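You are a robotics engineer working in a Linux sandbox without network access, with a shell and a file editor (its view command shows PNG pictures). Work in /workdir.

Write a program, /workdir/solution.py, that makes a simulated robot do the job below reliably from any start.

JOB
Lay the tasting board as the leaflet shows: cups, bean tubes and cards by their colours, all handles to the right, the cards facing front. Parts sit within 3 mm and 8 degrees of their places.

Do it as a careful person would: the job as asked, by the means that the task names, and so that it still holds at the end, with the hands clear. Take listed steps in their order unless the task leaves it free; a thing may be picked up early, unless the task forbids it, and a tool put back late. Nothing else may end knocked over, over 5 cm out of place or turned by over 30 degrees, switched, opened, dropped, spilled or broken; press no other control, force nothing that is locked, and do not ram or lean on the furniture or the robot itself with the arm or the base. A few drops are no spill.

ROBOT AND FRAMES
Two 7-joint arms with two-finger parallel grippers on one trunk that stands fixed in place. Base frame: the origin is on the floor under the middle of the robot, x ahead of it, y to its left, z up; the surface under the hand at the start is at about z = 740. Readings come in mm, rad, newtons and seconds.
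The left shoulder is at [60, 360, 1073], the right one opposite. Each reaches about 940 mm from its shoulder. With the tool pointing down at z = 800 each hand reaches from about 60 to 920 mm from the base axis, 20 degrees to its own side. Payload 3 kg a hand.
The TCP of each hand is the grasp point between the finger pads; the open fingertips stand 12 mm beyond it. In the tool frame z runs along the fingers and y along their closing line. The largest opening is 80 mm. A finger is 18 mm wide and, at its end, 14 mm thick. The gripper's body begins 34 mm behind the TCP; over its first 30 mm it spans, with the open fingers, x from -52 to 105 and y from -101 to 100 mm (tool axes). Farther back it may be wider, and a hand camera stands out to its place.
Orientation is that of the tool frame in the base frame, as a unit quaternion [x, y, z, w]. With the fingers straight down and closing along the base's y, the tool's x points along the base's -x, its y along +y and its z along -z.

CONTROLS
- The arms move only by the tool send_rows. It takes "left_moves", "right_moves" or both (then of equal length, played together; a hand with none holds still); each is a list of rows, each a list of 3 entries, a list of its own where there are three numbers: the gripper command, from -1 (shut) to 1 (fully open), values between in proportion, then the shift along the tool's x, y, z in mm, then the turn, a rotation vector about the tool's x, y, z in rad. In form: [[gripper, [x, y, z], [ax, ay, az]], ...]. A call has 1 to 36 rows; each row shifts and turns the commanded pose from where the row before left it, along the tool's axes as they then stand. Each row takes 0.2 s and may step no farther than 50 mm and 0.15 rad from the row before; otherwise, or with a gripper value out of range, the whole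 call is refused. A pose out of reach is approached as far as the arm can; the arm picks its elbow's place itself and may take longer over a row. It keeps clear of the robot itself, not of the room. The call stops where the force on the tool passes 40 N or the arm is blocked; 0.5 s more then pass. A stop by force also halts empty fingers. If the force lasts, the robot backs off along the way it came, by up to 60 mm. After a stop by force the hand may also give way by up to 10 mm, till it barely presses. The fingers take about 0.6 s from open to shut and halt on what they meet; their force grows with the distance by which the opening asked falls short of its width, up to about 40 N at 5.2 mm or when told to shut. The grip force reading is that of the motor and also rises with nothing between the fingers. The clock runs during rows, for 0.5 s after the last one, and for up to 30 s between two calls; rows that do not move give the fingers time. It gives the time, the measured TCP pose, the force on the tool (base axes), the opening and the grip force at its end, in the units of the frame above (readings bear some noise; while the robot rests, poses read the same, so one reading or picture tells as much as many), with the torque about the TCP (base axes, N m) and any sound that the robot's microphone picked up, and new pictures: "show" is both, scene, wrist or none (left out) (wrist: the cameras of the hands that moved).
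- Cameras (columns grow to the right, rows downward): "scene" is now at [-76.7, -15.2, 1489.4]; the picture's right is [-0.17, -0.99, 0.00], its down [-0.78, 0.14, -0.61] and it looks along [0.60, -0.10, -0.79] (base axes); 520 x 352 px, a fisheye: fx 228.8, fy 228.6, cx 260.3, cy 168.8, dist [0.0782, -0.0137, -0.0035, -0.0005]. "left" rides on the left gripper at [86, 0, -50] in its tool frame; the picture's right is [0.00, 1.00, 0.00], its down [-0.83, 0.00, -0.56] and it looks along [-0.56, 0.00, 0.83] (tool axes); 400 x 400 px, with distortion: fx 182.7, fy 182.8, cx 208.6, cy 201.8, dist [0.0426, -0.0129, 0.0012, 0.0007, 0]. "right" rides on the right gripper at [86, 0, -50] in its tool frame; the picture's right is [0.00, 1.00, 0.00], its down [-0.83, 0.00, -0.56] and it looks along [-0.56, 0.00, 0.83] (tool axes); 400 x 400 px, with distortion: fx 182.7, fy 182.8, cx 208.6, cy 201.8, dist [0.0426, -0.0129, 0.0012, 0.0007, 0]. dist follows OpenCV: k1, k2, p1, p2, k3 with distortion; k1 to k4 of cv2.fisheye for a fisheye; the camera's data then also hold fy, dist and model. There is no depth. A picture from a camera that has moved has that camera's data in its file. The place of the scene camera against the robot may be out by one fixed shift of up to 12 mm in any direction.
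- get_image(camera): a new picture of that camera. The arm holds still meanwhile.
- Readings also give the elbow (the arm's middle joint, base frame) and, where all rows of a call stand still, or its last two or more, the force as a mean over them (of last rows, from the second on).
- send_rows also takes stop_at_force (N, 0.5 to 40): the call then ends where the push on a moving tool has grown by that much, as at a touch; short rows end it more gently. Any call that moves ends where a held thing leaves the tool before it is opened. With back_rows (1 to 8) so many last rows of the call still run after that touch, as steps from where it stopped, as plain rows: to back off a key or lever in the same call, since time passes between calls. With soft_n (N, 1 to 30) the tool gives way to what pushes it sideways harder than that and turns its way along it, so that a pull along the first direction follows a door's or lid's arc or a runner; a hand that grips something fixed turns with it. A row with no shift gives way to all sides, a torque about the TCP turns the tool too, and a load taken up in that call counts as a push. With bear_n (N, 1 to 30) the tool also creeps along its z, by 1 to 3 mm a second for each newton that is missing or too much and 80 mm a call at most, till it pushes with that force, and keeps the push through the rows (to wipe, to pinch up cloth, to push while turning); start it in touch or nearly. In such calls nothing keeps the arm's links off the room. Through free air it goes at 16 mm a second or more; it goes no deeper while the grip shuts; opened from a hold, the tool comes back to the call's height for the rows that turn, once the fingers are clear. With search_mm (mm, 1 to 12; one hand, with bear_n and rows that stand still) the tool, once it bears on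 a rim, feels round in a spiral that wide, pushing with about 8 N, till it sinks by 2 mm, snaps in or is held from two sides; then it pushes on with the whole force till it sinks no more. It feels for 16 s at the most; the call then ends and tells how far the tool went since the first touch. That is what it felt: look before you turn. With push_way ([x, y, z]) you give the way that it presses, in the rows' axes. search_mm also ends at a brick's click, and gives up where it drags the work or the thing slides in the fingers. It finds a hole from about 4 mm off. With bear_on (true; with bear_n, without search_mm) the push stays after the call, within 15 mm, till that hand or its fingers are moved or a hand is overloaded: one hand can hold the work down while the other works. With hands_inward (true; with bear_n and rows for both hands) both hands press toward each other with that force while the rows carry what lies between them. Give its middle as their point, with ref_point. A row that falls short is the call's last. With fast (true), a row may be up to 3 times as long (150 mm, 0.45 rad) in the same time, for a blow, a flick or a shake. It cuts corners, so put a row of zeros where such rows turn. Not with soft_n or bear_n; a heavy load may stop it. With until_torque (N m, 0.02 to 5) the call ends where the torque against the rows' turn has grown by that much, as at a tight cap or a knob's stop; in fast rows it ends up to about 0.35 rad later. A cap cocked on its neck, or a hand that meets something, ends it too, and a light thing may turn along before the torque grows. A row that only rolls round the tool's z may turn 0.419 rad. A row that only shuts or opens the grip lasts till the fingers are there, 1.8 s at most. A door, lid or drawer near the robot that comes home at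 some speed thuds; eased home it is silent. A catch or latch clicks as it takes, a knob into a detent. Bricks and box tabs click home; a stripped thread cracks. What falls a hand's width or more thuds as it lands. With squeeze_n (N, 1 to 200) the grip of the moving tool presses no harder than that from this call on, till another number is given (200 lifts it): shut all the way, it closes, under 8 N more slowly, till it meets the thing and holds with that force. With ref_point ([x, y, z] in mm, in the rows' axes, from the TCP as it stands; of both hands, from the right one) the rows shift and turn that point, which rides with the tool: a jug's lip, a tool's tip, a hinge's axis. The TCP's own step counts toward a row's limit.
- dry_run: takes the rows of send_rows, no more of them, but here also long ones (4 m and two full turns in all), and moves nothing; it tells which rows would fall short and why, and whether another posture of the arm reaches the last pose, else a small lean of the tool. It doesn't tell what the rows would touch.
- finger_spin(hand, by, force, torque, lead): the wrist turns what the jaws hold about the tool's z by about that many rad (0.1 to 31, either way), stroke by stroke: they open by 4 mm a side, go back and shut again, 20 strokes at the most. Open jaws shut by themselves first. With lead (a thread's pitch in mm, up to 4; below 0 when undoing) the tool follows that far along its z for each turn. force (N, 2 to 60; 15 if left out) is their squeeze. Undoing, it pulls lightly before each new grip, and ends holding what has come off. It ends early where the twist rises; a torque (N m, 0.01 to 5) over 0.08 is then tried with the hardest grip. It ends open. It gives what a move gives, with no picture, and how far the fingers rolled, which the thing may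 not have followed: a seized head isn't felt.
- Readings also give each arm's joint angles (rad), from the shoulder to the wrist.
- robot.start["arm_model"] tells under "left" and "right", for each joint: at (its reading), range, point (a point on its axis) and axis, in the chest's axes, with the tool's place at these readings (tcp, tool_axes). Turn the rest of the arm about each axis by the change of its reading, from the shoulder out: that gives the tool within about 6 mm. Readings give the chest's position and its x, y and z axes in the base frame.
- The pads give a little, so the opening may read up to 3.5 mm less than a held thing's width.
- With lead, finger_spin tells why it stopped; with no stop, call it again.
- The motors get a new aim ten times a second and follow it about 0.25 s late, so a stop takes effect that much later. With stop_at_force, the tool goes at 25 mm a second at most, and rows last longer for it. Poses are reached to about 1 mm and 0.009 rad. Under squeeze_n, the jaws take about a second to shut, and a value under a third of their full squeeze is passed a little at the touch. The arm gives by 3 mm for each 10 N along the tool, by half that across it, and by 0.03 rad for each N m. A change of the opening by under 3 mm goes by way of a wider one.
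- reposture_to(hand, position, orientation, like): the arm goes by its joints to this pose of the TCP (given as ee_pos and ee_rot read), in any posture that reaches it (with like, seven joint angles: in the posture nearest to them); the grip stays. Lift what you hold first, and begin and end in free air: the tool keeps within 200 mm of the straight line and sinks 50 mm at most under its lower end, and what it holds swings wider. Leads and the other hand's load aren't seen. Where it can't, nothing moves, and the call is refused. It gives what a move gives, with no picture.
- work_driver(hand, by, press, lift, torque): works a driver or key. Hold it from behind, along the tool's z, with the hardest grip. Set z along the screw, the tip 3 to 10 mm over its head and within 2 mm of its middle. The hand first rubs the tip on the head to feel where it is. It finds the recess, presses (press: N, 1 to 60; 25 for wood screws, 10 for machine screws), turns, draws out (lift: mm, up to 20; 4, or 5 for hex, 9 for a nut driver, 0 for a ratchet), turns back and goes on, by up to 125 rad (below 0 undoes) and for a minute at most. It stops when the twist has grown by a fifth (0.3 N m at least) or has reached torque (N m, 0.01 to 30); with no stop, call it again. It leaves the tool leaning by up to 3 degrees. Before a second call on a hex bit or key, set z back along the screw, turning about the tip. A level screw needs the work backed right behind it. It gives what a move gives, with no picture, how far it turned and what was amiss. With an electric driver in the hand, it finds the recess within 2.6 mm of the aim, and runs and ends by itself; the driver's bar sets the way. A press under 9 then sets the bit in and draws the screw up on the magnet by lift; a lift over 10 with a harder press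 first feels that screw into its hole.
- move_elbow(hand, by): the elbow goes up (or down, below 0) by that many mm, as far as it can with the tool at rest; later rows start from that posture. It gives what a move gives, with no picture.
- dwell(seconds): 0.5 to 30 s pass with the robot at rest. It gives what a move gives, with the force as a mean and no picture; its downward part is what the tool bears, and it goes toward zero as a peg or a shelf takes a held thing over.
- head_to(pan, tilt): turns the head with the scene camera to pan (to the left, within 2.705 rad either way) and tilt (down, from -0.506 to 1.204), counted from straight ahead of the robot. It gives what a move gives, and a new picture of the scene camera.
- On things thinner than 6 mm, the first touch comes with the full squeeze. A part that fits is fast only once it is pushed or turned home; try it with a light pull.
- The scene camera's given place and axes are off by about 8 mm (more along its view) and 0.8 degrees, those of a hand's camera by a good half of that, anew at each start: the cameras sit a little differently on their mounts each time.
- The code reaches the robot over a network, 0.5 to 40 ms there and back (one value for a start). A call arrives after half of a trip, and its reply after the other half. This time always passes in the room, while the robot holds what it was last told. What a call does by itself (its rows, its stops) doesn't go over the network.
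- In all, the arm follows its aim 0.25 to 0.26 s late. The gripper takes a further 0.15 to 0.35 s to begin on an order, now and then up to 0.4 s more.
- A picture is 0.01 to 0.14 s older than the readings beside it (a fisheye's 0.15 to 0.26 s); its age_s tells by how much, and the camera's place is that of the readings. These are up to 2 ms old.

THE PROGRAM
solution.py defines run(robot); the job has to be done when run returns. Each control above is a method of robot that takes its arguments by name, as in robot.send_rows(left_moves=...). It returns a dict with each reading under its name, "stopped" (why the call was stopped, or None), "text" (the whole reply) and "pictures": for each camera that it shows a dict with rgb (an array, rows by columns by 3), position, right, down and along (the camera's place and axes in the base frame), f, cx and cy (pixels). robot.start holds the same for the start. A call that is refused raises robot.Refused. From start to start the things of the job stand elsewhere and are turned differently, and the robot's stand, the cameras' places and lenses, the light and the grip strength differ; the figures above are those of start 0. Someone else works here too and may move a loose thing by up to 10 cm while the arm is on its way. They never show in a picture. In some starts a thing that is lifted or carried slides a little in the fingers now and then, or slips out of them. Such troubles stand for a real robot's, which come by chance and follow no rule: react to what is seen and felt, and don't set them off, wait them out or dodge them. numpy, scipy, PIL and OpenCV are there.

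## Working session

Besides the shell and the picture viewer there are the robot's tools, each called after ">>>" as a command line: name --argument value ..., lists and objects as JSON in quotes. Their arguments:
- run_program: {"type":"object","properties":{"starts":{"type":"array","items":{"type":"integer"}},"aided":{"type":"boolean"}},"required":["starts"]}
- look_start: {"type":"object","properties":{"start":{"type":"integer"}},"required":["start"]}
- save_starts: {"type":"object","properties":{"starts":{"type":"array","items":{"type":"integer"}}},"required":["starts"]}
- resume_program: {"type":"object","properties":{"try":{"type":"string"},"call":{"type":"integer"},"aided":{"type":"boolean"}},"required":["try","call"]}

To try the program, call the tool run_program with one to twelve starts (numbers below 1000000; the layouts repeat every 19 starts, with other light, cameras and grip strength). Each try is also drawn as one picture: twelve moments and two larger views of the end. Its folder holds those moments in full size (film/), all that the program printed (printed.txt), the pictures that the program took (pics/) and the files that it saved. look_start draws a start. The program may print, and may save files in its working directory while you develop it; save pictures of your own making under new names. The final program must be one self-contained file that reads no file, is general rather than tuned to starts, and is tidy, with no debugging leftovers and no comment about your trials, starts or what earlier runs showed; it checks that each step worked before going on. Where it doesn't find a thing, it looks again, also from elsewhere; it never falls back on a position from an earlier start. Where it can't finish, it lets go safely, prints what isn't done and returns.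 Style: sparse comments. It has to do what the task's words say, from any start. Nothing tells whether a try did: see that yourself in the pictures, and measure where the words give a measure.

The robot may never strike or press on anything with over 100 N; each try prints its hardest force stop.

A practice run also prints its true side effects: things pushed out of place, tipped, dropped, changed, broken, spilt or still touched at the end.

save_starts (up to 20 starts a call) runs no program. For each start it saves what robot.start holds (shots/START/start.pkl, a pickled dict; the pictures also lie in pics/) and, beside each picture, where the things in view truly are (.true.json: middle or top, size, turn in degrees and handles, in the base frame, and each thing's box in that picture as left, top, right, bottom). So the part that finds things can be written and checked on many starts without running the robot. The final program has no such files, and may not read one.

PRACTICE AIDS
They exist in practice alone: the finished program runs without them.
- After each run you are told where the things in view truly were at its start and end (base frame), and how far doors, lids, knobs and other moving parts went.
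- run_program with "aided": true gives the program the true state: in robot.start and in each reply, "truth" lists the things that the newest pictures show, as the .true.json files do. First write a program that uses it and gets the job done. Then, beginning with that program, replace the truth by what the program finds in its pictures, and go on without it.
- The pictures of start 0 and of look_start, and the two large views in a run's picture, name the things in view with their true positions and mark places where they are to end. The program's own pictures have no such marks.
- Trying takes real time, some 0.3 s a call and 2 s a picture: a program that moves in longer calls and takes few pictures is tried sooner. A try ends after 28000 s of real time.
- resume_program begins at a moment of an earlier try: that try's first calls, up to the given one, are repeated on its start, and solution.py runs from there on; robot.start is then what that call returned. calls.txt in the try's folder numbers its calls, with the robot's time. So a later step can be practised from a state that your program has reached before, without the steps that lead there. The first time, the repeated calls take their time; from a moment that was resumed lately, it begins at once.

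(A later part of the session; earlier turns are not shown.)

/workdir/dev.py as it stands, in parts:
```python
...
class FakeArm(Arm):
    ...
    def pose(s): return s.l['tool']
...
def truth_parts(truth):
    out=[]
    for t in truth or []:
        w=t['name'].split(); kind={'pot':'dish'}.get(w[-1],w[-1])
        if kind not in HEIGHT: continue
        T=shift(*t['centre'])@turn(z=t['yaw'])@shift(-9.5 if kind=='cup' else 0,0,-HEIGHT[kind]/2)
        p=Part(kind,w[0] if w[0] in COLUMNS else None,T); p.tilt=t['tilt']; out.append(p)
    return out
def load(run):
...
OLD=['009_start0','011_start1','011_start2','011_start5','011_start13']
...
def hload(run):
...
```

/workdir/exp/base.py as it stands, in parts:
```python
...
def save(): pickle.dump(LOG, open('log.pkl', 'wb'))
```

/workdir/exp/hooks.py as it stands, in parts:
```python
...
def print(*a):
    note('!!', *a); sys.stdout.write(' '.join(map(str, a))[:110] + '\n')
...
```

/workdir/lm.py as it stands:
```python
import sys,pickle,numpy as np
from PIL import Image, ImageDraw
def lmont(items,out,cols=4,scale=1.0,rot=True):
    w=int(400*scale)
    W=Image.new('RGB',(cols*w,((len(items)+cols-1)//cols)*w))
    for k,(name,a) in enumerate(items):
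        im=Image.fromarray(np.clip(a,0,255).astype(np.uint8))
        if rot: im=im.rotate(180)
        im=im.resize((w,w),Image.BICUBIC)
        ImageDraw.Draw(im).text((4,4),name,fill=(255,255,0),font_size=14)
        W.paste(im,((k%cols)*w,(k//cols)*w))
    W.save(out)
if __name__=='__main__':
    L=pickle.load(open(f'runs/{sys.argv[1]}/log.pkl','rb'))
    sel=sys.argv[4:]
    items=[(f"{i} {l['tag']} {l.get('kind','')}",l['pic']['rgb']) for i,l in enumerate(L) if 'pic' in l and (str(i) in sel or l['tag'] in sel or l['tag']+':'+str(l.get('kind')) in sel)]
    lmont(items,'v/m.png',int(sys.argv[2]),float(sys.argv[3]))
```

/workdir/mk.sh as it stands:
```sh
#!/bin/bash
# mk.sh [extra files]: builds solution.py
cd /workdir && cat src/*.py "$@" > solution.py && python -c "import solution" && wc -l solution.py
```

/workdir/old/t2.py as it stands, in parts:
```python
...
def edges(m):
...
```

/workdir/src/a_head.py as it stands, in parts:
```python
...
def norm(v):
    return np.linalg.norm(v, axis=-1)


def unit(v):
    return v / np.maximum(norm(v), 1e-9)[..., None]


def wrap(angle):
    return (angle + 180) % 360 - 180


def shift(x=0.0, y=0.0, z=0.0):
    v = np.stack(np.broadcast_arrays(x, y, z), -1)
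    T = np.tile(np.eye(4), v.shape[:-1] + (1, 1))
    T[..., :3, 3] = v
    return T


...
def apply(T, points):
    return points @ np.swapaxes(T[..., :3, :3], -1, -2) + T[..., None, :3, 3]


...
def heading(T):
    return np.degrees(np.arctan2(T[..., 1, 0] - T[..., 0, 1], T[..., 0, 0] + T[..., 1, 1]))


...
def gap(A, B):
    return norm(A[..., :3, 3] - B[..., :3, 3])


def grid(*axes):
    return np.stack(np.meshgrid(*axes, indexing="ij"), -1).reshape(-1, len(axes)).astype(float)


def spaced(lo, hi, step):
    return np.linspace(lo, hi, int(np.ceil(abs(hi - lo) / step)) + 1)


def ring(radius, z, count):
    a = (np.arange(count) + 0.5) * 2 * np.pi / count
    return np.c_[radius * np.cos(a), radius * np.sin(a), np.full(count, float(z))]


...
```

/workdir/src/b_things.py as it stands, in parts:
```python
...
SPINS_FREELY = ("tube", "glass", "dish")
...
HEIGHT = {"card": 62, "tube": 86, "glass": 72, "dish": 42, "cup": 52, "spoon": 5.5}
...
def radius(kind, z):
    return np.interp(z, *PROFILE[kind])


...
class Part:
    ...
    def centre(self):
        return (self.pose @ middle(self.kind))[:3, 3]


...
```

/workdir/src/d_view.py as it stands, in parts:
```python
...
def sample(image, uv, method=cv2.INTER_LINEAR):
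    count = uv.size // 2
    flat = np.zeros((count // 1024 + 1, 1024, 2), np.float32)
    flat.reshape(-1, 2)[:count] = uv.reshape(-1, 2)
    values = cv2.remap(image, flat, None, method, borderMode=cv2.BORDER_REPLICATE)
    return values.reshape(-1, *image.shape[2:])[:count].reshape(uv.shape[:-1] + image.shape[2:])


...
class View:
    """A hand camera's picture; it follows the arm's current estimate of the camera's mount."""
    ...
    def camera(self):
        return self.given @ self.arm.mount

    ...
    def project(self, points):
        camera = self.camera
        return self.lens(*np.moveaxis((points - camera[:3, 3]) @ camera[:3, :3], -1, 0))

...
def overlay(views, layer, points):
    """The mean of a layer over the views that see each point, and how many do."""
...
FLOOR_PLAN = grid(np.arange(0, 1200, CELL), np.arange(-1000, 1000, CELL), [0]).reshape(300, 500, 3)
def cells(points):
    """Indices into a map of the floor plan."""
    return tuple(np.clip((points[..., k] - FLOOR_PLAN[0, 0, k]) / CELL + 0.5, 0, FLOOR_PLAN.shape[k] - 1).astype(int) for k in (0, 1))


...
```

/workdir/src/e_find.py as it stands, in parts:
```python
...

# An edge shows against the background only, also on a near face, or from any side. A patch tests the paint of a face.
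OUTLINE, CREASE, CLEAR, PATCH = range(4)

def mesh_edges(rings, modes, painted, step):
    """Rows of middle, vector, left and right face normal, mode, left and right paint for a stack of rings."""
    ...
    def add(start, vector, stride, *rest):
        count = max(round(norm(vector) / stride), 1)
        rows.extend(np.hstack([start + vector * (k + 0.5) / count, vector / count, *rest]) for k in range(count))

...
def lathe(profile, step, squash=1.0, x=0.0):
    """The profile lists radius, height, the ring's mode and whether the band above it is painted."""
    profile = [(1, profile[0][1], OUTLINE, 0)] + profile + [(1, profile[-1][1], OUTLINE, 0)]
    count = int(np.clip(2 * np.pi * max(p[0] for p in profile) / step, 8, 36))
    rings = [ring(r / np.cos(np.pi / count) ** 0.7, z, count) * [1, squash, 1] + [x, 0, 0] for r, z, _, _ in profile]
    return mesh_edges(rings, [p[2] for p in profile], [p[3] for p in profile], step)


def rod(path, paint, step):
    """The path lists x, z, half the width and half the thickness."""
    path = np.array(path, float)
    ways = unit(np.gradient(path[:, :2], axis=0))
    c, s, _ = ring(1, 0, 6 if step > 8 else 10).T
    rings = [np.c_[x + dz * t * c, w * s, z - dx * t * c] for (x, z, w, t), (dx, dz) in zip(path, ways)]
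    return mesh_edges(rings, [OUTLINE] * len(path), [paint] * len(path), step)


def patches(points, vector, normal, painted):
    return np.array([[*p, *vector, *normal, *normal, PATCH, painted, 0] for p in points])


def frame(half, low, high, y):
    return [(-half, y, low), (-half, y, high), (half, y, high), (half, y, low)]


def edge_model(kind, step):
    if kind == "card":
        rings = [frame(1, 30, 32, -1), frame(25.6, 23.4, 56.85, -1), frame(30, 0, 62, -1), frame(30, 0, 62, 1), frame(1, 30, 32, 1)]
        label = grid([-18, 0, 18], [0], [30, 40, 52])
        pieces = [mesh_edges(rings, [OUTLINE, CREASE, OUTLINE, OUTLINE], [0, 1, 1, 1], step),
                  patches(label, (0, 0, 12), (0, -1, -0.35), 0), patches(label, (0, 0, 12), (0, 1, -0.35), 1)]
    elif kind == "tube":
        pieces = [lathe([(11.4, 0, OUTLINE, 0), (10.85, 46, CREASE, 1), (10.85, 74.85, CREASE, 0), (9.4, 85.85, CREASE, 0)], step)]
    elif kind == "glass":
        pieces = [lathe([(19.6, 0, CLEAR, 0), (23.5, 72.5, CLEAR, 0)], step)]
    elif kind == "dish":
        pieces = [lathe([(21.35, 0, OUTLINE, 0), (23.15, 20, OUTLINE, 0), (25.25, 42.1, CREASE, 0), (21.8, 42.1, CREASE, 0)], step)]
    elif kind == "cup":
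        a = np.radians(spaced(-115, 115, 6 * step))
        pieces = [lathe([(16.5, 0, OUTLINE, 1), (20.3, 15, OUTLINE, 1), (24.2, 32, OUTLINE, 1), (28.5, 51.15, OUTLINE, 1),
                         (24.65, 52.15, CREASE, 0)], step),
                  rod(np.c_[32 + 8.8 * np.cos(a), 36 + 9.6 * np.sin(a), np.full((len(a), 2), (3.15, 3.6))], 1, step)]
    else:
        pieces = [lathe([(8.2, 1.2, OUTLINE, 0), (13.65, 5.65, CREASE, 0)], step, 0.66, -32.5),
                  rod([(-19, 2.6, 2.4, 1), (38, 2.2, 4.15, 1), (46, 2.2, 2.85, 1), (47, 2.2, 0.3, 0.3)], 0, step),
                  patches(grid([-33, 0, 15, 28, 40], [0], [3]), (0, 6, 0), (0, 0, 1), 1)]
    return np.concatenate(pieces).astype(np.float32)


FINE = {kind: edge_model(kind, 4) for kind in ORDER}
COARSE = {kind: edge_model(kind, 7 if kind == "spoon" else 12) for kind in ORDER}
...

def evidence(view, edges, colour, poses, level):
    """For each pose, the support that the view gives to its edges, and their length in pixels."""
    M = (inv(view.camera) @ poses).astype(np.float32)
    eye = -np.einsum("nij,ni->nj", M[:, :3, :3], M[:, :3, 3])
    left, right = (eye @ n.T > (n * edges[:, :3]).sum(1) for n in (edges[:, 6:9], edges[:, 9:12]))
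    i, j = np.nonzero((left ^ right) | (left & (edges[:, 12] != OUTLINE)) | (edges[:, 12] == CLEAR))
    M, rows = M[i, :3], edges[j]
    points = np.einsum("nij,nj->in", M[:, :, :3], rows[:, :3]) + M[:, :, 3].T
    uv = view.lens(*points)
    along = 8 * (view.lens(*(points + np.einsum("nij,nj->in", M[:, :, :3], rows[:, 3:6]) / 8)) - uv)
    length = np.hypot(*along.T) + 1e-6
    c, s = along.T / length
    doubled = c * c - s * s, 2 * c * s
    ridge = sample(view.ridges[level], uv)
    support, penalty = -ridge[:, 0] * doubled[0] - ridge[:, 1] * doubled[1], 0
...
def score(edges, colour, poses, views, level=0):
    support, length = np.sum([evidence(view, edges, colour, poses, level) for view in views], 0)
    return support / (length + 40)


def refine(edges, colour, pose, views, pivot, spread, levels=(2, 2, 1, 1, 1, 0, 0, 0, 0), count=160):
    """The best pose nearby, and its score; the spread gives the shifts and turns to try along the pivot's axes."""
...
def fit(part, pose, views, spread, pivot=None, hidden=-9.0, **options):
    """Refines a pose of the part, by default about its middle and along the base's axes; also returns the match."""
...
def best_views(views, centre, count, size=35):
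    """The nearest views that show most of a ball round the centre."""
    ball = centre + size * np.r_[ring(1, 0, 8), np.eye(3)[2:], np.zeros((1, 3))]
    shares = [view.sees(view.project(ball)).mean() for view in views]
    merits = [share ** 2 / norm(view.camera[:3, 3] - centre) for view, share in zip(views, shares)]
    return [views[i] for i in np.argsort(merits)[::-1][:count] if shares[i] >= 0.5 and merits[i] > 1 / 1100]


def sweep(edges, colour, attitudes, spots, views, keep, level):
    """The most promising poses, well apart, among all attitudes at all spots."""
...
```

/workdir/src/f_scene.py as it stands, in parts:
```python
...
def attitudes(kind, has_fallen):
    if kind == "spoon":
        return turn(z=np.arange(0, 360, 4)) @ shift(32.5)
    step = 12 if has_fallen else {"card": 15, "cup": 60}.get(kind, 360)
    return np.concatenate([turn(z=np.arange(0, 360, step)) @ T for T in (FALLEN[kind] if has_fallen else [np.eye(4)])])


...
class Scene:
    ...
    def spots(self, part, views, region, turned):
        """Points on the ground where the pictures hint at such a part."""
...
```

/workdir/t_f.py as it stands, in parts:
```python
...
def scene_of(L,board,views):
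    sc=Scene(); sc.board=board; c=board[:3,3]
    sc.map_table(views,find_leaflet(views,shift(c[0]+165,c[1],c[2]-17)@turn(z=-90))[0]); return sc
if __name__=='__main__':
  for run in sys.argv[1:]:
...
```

View /workdir/v/m.png

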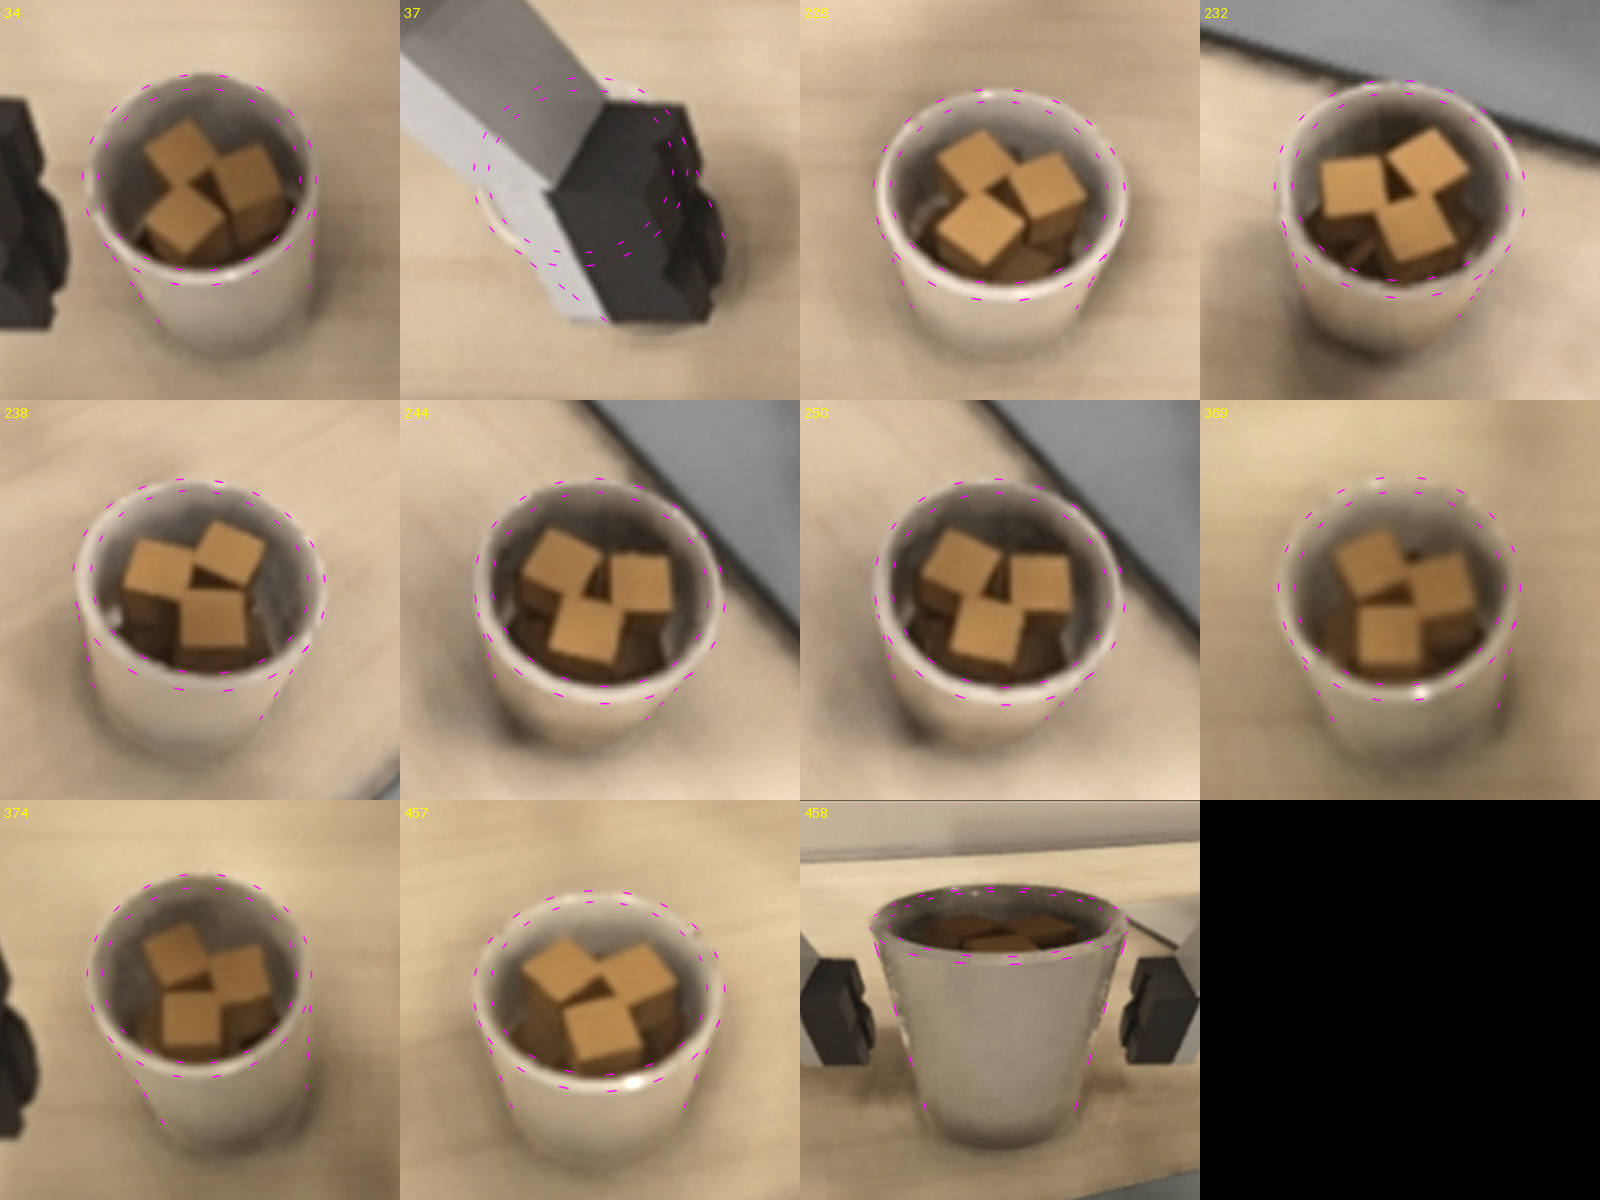

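```bash
cd /workdir && export OMP_NUM_THREADS=1 && python - <<'E'
s=open('src/e_find.py').read()
s=s.replace('''# An edge shows against the background only, also on a near face, or from any side. A patch tests the paint of a face.
OUTLINE, CREASE, CLEAR, PATCH = range(4)''','''# An edge shows against the background only, also on a near face, from any side, or where the cup does not hide it.
# A patch tests the paint of a face.
OUTLINE, CREASE, CLEAR, HANDLE, PATCH = range(5)''')
s=s.replace("def rod(path, paint, step):","def rod(path, mode, paint, step):")
s=s.replace('''    return mesh_edges(rings, [OUTLINE] * len(path), [paint] * len(path), step)
''','''    edges = mesh_edges(rings, [OUTLINE] * len(path), [paint] * len(path), step)
    edges[:, 12] = mode
    return edges
''')
s=s.replace("(3.15, 3.6))], 1, step)]","(3.15, 3.6))], HANDLE, 1, step)]").replace("(47, 2.2, 0.3, 0.3)], 0, step)","(47, 2.2, 0.3, 0.3)], OUTLINE, 0, step)")
s=s.replace('''    i, j = np.nonzero((left ^ right) | (left & (edges[:, 12] != OUTLINE)) | (edges[:, 12] == CLEAR))
''','''    mode = edges[:, 12]
    shown = (left ^ right) | (left & ((mode == CREASE) | (mode == PATCH))) | (mode == CLEAR)
    shown[:, mode == HANDLE] &= ~behind_cup(edges[mode == HANDLE, :3], eye)
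    i, j = np.nonzero(shown)
''')
s=s.replace('''def evidence(view''','''def behind_cup(points, eyes):
    rays = points + unit(eyes[:, None] - points) * np.array([6, 14, 22, 32])[:, None, None, None]
    return ((rays[..., 2] < HEIGHT["cup"]) & (np.hypot(rays[..., 0], rays[..., 1]) < radius("cup", rays[..., 2]))).any(0)


def evidence(view''')
open('src/e_find.py','w').write(s)
E
./mk.sh; cat > t_m.py <<'E'
from dev import *
from scipy.optimize import minimize
def collect(kinds):
    D={k:[] for k in kinds}
    for run in OLD+['014_start0','014_start3']:
        if run<'014': L=load(run)[0]
        else: L=hload(run)[0]
        seen=set()
        for i,l in enumerate(L):
            if l['tag'] not in('hover','at','after','take','carry') or not l.get('truth'): continue
            for t in truth_parts(l['truth']):
                if t.kind in kinds and t.tilt<2 and norm(t.centre()[:2]-l['tool'][:2,3])<50:
                    key=(t.kind,tuple((t.centre()//20).tolist()),int(l['tool'][2,3]-t.centre()[2]>60))
                    if key in seen: continue
                    seen.add(key); D[t.kind].append([l['view'],t,l['tool'][2,3]-t.centre()[2]<60])
    return D
def cup(p,step=4):
    a=np.radians(spaced(-115,115,6*step))
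    return np.concatenate([lathe([(p[0],p[13],OUTLINE,1),(p[1],10,OUTLINE,1),(p[2],22,OUTLINE,1),(p[3],36,OUTLINE,1),(p[4],p[5],OUTLINE,1),(p[6],p[7],CREASE,0)],step),
      rod(np.c_[p[8]+p[9]*np.cos(a),p[10]+p[11]*np.sin(a),np.full((len(a),2),(p[12],p[14]))],HANDLE,1,step)]).astype(np.float32)
def tube(p,step=4): return lathe([(p[0],0,OUTLINE,0),(p[1],p[2],CREASE,1),(p[3],p[4],CREASE,0),(p[5],p[6],OUTLINE,0),(p[7],p[8],CREASE,0)],step).astype(np.float32)
def glass(p,step=4): return lathe([(p[0],p[1],CLEAR,0),(p[2],p[3],CLEAR,0)],step).astype(np.float32)
def card(p,step=4):
    rings=[frame(1,30,32,-1),frame(p[0],p[1],p[2],-1),frame(p[3],0,p[4],-1),frame(p[3],0,p[4],1),frame(1,30,32,1)]; label=grid([-18,0,18],[0],[30,40,52])
    return np.concatenate([mesh_edges(rings,[OUTLINE,CREASE,OUTLINE,OUTLINE],[0,1,1,1],step),patches(label,(0,0,12),(0,-1,-0.35),0),patches(label,(0,0,12),(0,1,-0.35),1)]).astype(np.float32)
M=dict(cup=(cup,[16.5,19.5,22.5,25.5,28,51,24.7,52,32,8.8,36,9.6,3.15,0.1,3.6]),tube=(tube,[11.2,10.85,46,10.85,73,9.4,75,9.4,85.85]),glass=(glass,[19.6,0,23.5,72.5]),card=(card,[25.6,23.4,56.85,30,62]))
if __name__=='__main__':
  D=collect(sys.argv[1:])
  for kind,items in D.items():
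    f,p=M[kind]; p=np.array(p,float); print(kind,len(items),sum(x[2] for x in items))
    def cut(E,t): return E[E[:,2]>(764-t.pose[2,3] if t.pose[2,3]>751 or (t.pose[2,3]<747.5 and kind=='tube') else 14 if kind in('card','tube') else -9)]
    for it in range(3):
        E=f(p) if it else FINE[kind]; sc=[]
        for x in items:
            v,t,_=x; t.pose,s=refine(cut(E,t),t.paint,t.pose,[v],shift(*t.centre()),(.8,.8,0,0,0,0 if kind in SPINS_FREELY else 1),(1,1,0,0,0),80); sc.append(s)
        near=np.array([x[2] for x in items]); sc=np.array(sc); print(it,p.round(2).tolist(),'near %.2f far %.2f'%(sc[near].mean(),sc[~near].mean()),flush=True)
        if it==2: break
        def val(q):
            E=f(q); return np.mean([score(cut(E,t),t.paint,t.pose[None],[v],0)[0] for v,t,_ in items])
        best=val(p)
        for st in (0.8,0.4,0.2):
            for k in range(len(p)):
                for sg in(1,-1):
                    for n in range(3):
                        q=p.copy(); q[k]+=sg*st; w=val(q)
                        if w>best+2e-4: p,best=q,w
                        else: break
E
(timeout 550 python t_m.py cup card > o1.txt 2>&1 &  timeout 550 python t_m.py tube glass > o2.txt 2>&1; wait); cat o1.txt o2.txt
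```

```text
1502 solution.py
cup 60 23
0 [16.5, 19.5, 22.5, 25.5, 28.0, 51.0, 24.7, 52.0, 32.0, 8.8, 36.0, 9.6, 3.15, 0.1, 3.6] near 0.53 far 0.65
1 [15.7, 19.9, 22.5, 25.3, 28.4, 51.4, 24.7, 52.0, 32.0, 8.8, 36.0, 9.6, 3.15, 0.1, 3.6] near 0.54 far 0.66
2 [15.7, 19.9, 22.5, 25.3, 28.4, 51.4, 24.7, 52.0, 32.0, 8.8, 35.8, 9.6, 3.15, 0.1, 3.6] near 0.54 far 0.66
card 63 23
0 [25.6, 23.4, 56.85, 30.0, 62.0] near 0.58 far 0.43
1 [26.0, 23.4, 56.45, 29.8, 62.0] near 0.63 far 0.45
2 [26.0, 23.4, 56.45, 29.8, 62.0] near 0.63 far 0.45
tube 64 22
0 [11.2, 10.85, 46.0, 10.85, 73.0, 9.4, 75.0, 9.4, 85.85] near 0.43 far 0.45
1 [11.4, 10.85, 46.2, 9.85, 73.8, 9.8, 75.8, 9.4, 85.85] near 0.39 far 0.44
2 [11.4, 10.85, 46.2, 9.85, 74.0, 9.8, 75.0, 9.4, 85.85] near 0.39 far 0.44
glass 63 21
0 [19.6, 0.0, 23.5, 72.5] near 0.41 far 0.38
1 [19.4, 0.0, 23.5, 72.5] near 0.42 far 0.38
2 [19.4, 0.0, 23.5, 72.5] near 0.42 far 0.38
```

```bash
cd /workdir && export OMP_NUM_THREADS=1 && python - <<'E'
s=open('src/e_find.py').read()
s=s.replace("frame(25.6, 23.4, 56.85, -1), frame(30, 0, 62, -1), frame(30, 0, 62, 1), frame(1, 30, 32, 1)]","frame(26, 23.4, 56.5, -1), frame(29.8, 0, 62, -1), frame(29.8, 0, 62, 1), frame(1, 30, 32, 1)]")
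s=s.replace('''[(16.5, 0, OUTLINE, 1), (20.3, 15, OUTLINE, 1), (24.2, 32, OUTLINE, 1), (28.5, 51.15, OUTLINE, 1),
                         (24.65, 52.15, CREASE, 0)]''','''[(15.7, 0, OUTLINE, 1), (19.9, 10, OUTLINE, 1), (23.6, 28, OUTLINE, 1), (28.4, 51.4, OUTLINE, 1),
                         (24.7, 52, CREASE, 0)]''')
open('src/e_find.py','w').write(s)
E
./mk.sh; cat > t_s.py <<'E'
from t_f import *
def sets(run):
    if run<'014':
        L,arms,board,views,parts=load(run); yield run,scene_of(L,board,views),views,parts,None; return
    L,arms,sc=hload(run); base=[l for l in L[:34] if 'pic' in l]; parts=[]
    for l in base:
        for n in truth_parts(l['truth']):
            if not any(o.kind==n.kind and gap(o.pose,n.pose)<5 for o in parts): parts.append(n)
    yield run,sc,[l['view'] for l in base],parts,None
    seen=set(); i=34
    while i<len(L)-5:
        if all(l['tag']=='look_round' for l in L[i:i+5]):
            c=L[i+4]['tool'][:3,3]; key=tuple((c//60).tolist())
            if key not in seen:
                seen.add(key); parts=[]
                for l in L[i:i+5]:
                    for n in truth_parts(l['truth']):
                        if not any(o.kind==n.kind and gap(o.pose,n.pose)<5 for o in parts): parts.append(n)
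                yield f'{run}:{i}',sc,[l['view'] for l in L[i:i+5]],parts,c
            i+=5
        else: i+=1
if __name__=='__main__':
  out=[]; E=FINE['spoon']
  for run in sys.argv[2:]:
    for name,sc,views,parts,c in sets(run):
        sc.parts=[p for p in parts if p.kind!='spoon']; true=[p for p in parts if p.kind=='spoon']
        region=sc.open if c is None else norm(FLOOR_PLAN[...,:2]-c[:2])<190
        p=Part('spoon'); turned=attitudes('spoon',False)
        cands=[(T,0) for T in sweep(COARSE['spoon'],'pale',turned,sc.spots(p,views,region,turned),views,24 if c is None else 10,1)]
        cands+=[(t.pose,1) for t in true if region[cells(t.centre())]]
        for T,given in cands:
            vs=best_views(views,T[:3,3],6)
            if len(vs)<3: continue
            T,m=fit(p,T,vs,(1,1,0.5,0,0,1) if given else (3,3,2,0,0,6),levels=(1,1,0,0) if given else (2,1,1,1,0,0),count=100)
            d=min([gap(T,t.pose)+abs(wrap(heading(T)-heading(t.pose)))/2 for t in true],default=99)
            out.append(dict(name=name,T=T,d=d,given=given,m=m,views=[(v.arm.name,v.tool) for v in vs]))
            F=out[-1]
            for k,e in (('bowl',E[(E[:,0]<-19)&(E[:,12]!=PATCH)]),('handle',E[(E[:,0]>-19)&(E[:,0]<43)&(E[:,12]!=PATCH)]),('end',E[(E[:,0]>=43)&(E[:,12]!=PATCH)])):
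                F[k]=score(e,None,T[None],vs)[0]
            F['glit']=overlay(vs,View.glitter,apply(T,np.array([[-32.5,0,4.]])))[0][0]
            def rel(v):
                g=np.log(v.rgb.mean(2)+12); s=lambda P: sample(g,v.project(apply(T,P)))
                b=s(np.r_[ring(1,4,12)*[8,5,1],ring(1,3,6)*[4,2.5,1]]-[32.5,0,0]); h=s(grid(spaced(-10,25,5),[0],[3])); o=s(grid(spaced(-10,25,5),[-8,8],[0]))
                return b.max()-o.mean(),b.mean()-o.mean(),b.std(),h.mean()-o.mean()
            F['rel']=np.array([rel(v) for v in vs]); F['dist']=np.mean([norm(v.camera[:3,3]-T[:3,3]) for v in vs])
  pickle.dump(out,open(sys.argv[1],'wb'))
E
(timeout 570 python t_s.py /tmp/s1.pkl 014_start0 013_start3 013_start4 013_start6 013_start7 013_start8 011_start1 > o1.txt 2>&1 &  timeout 570 python t_s.py /tmp/s2.pkl 014_start3 013_start9 013_start10 013_start12 013_start15 013_start17 011_start13 > o2.txt 2>&1; wait); cat o1.txt o2.txt; ls -la /tmp/s?.pkl
```

```text
1502 solution.py
-rw-r--r-- 1 agent agent 200405 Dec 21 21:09 /tmp/s1.pklbash:  3852 Killed                     timeout 570 python t_s.py /tmp/s2.pkl 014_start3 013_start9 013_start10 013_start12 013_start15 013_start17 011_start13 > o2.txt 2>&1
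```

```bash
cd /workdir && export OMP_NUM_THREADS=1 && sed -i "s/^            i+=5$/            [l.pop('view',None) for l in L[i:i+5]]; i+=5/" t_s.py && (timeout 570 python t_s.py /tmp/s2.pkl 014_start3 013_start9 013_start10 013_start12 013_start15 013_start17 011_start13 > o2.txt 2>&1); cat o2.txt; cat > /tmp/a.py <<'E'
import pickle,numpy as np, matplotlib; matplotlib.use('Agg'); import matplotlib.pyplot as plt
O=pickle.load(open('/tmp/s1.pkl','rb'))+pickle.load(open('/tmp/s2.pkl','rb'))
t=np.array([o['given'] and o['d']<4 for o in O]); f=np.array([o['d']>15 for o in O]); print(t.sum(),f.sum())
g=lambda k:np.array([o[k] for o in O]); R=np.array([o['rel'].mean(0) for o in O])
fig,ax=plt.subplots(2,3,figsize=(16,10)); ax=ax.ravel()
for a,(x,y,n) in zip(ax,[(g('bowl'),g('handle'),'bowl/handle'),(g('m'),g('glit'),'m/glit'),(R[:,0],R[:,2],'max/std'),(R[:,1],R[:,3],'bowlmean/handlemean'),(g('dist'),g('m'),'dist/m'),(g('end'),np.minimum(g('bowl'),g('handle')),'end/min')]):
    a.scatter(x[f],y[f],s=8,c='r'); a.scatter(x[t],y[t],s=14,c='g'); a.set_title(n); a.grid()
plt.tight_layout(); plt.savefig('/workdir/v/m.png',dpi=90)
E
python /tmp/a.py
```

```text
Traceback (most recent call last):
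  File "/tmp/a.py", line 1, in <module>
    import pickle,numpy as np, matplotlib; matplotlib.use('Agg'); import matplotlib.pyplot as plt
    ^^^^^^^^^^^^^^^^^^^^^^^^^^^^^^^^^^^^^
ModuleNotFoundError: No module named 'matplotlib'
```

```bash
cd /workdir && cat > plot.py <<'E'
import numpy as np
from PIL import Image, ImageDraw
def scatter(panels,groups,out='/workdir/v/m.png',cols=3,S=480):
    W=Image.new('RGB',(cols*S,((len(panels)+cols-1)//cols)*S),'white'); D=ImageDraw.Draw(W)
    for k,(x,y,n) in enumerate(panels):
        ox,oy=(k%cols)*S+40,(k//cols)*S+20; w=S-60; X=lambda v:ox+(v-x.min())/np.ptp(x)*w; Y=lambda v:oy+w-(v-y.min())/np.ptp(y)*w
        for lo,hi,ax in ((x.min(),x.max(),0),(y.min(),y.max(),1)):
            st=10**np.floor(np.log10((hi-lo)/3)); st*=1 if (hi-lo)/st<9 else 2 if (hi-lo)/st<18 else 5
            for v in np.arange(np.ceil(lo/st)*st,hi,st):
                if ax: D.line([ox,Y(v),ox+w,Y(v)],fill=(220,220,220)); D.text((ox-34,Y(v)-5),'%.3g'%round(v,4),fill='black')
                else: D.line([X(v),oy,X(v),oy+w],fill=(220,220,220)); D.text((X(v)-8,oy+w+4),'%.3g'%round(v,4),fill='black')
        for m,c in groups:
            for a,b in zip(x[m],y[m]): D.ellipse([X(a)-2,Y(b)-2,X(a)+2,Y(b)+2],fill=c)
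        D.text((ox,oy-16),n,fill='black',font_size=14)
    W.save(out)
E
cat > /tmp/a.py <<'E'
import pickle,numpy as np,sys; sys.path.insert(0,'/workdir'); from plot import *
O=pickle.load(open('/tmp/s1.pkl','rb'))+pickle.load(open('/tmp/s2.pkl','rb'))
t=np.array([o['given'] and o['d']<4 for o in O],bool); f=np.array([o['d']>15 for o in O]); print(t.sum(),f.sum())
g=lambda k:np.array([o[k] for o in O]); R=np.array([o['rel'].mean(0) for o in O])
scatter([(g('bowl'),g('handle'),'bowl/handle'),(g('m'),g('glit'),'m/glit'),(R[:,0],R[:,2],'max/std'),(R[:,1],R[:,3],'bowlmean/handlemean'),(g('dist'),g('m'),'dist/m'),(g('end'),np.minimum(g('bowl'),g('handle')),'end/min')],[(f,'red'),(t,'green')])
E
python /tmp/a.py
```

```text
80 659
```

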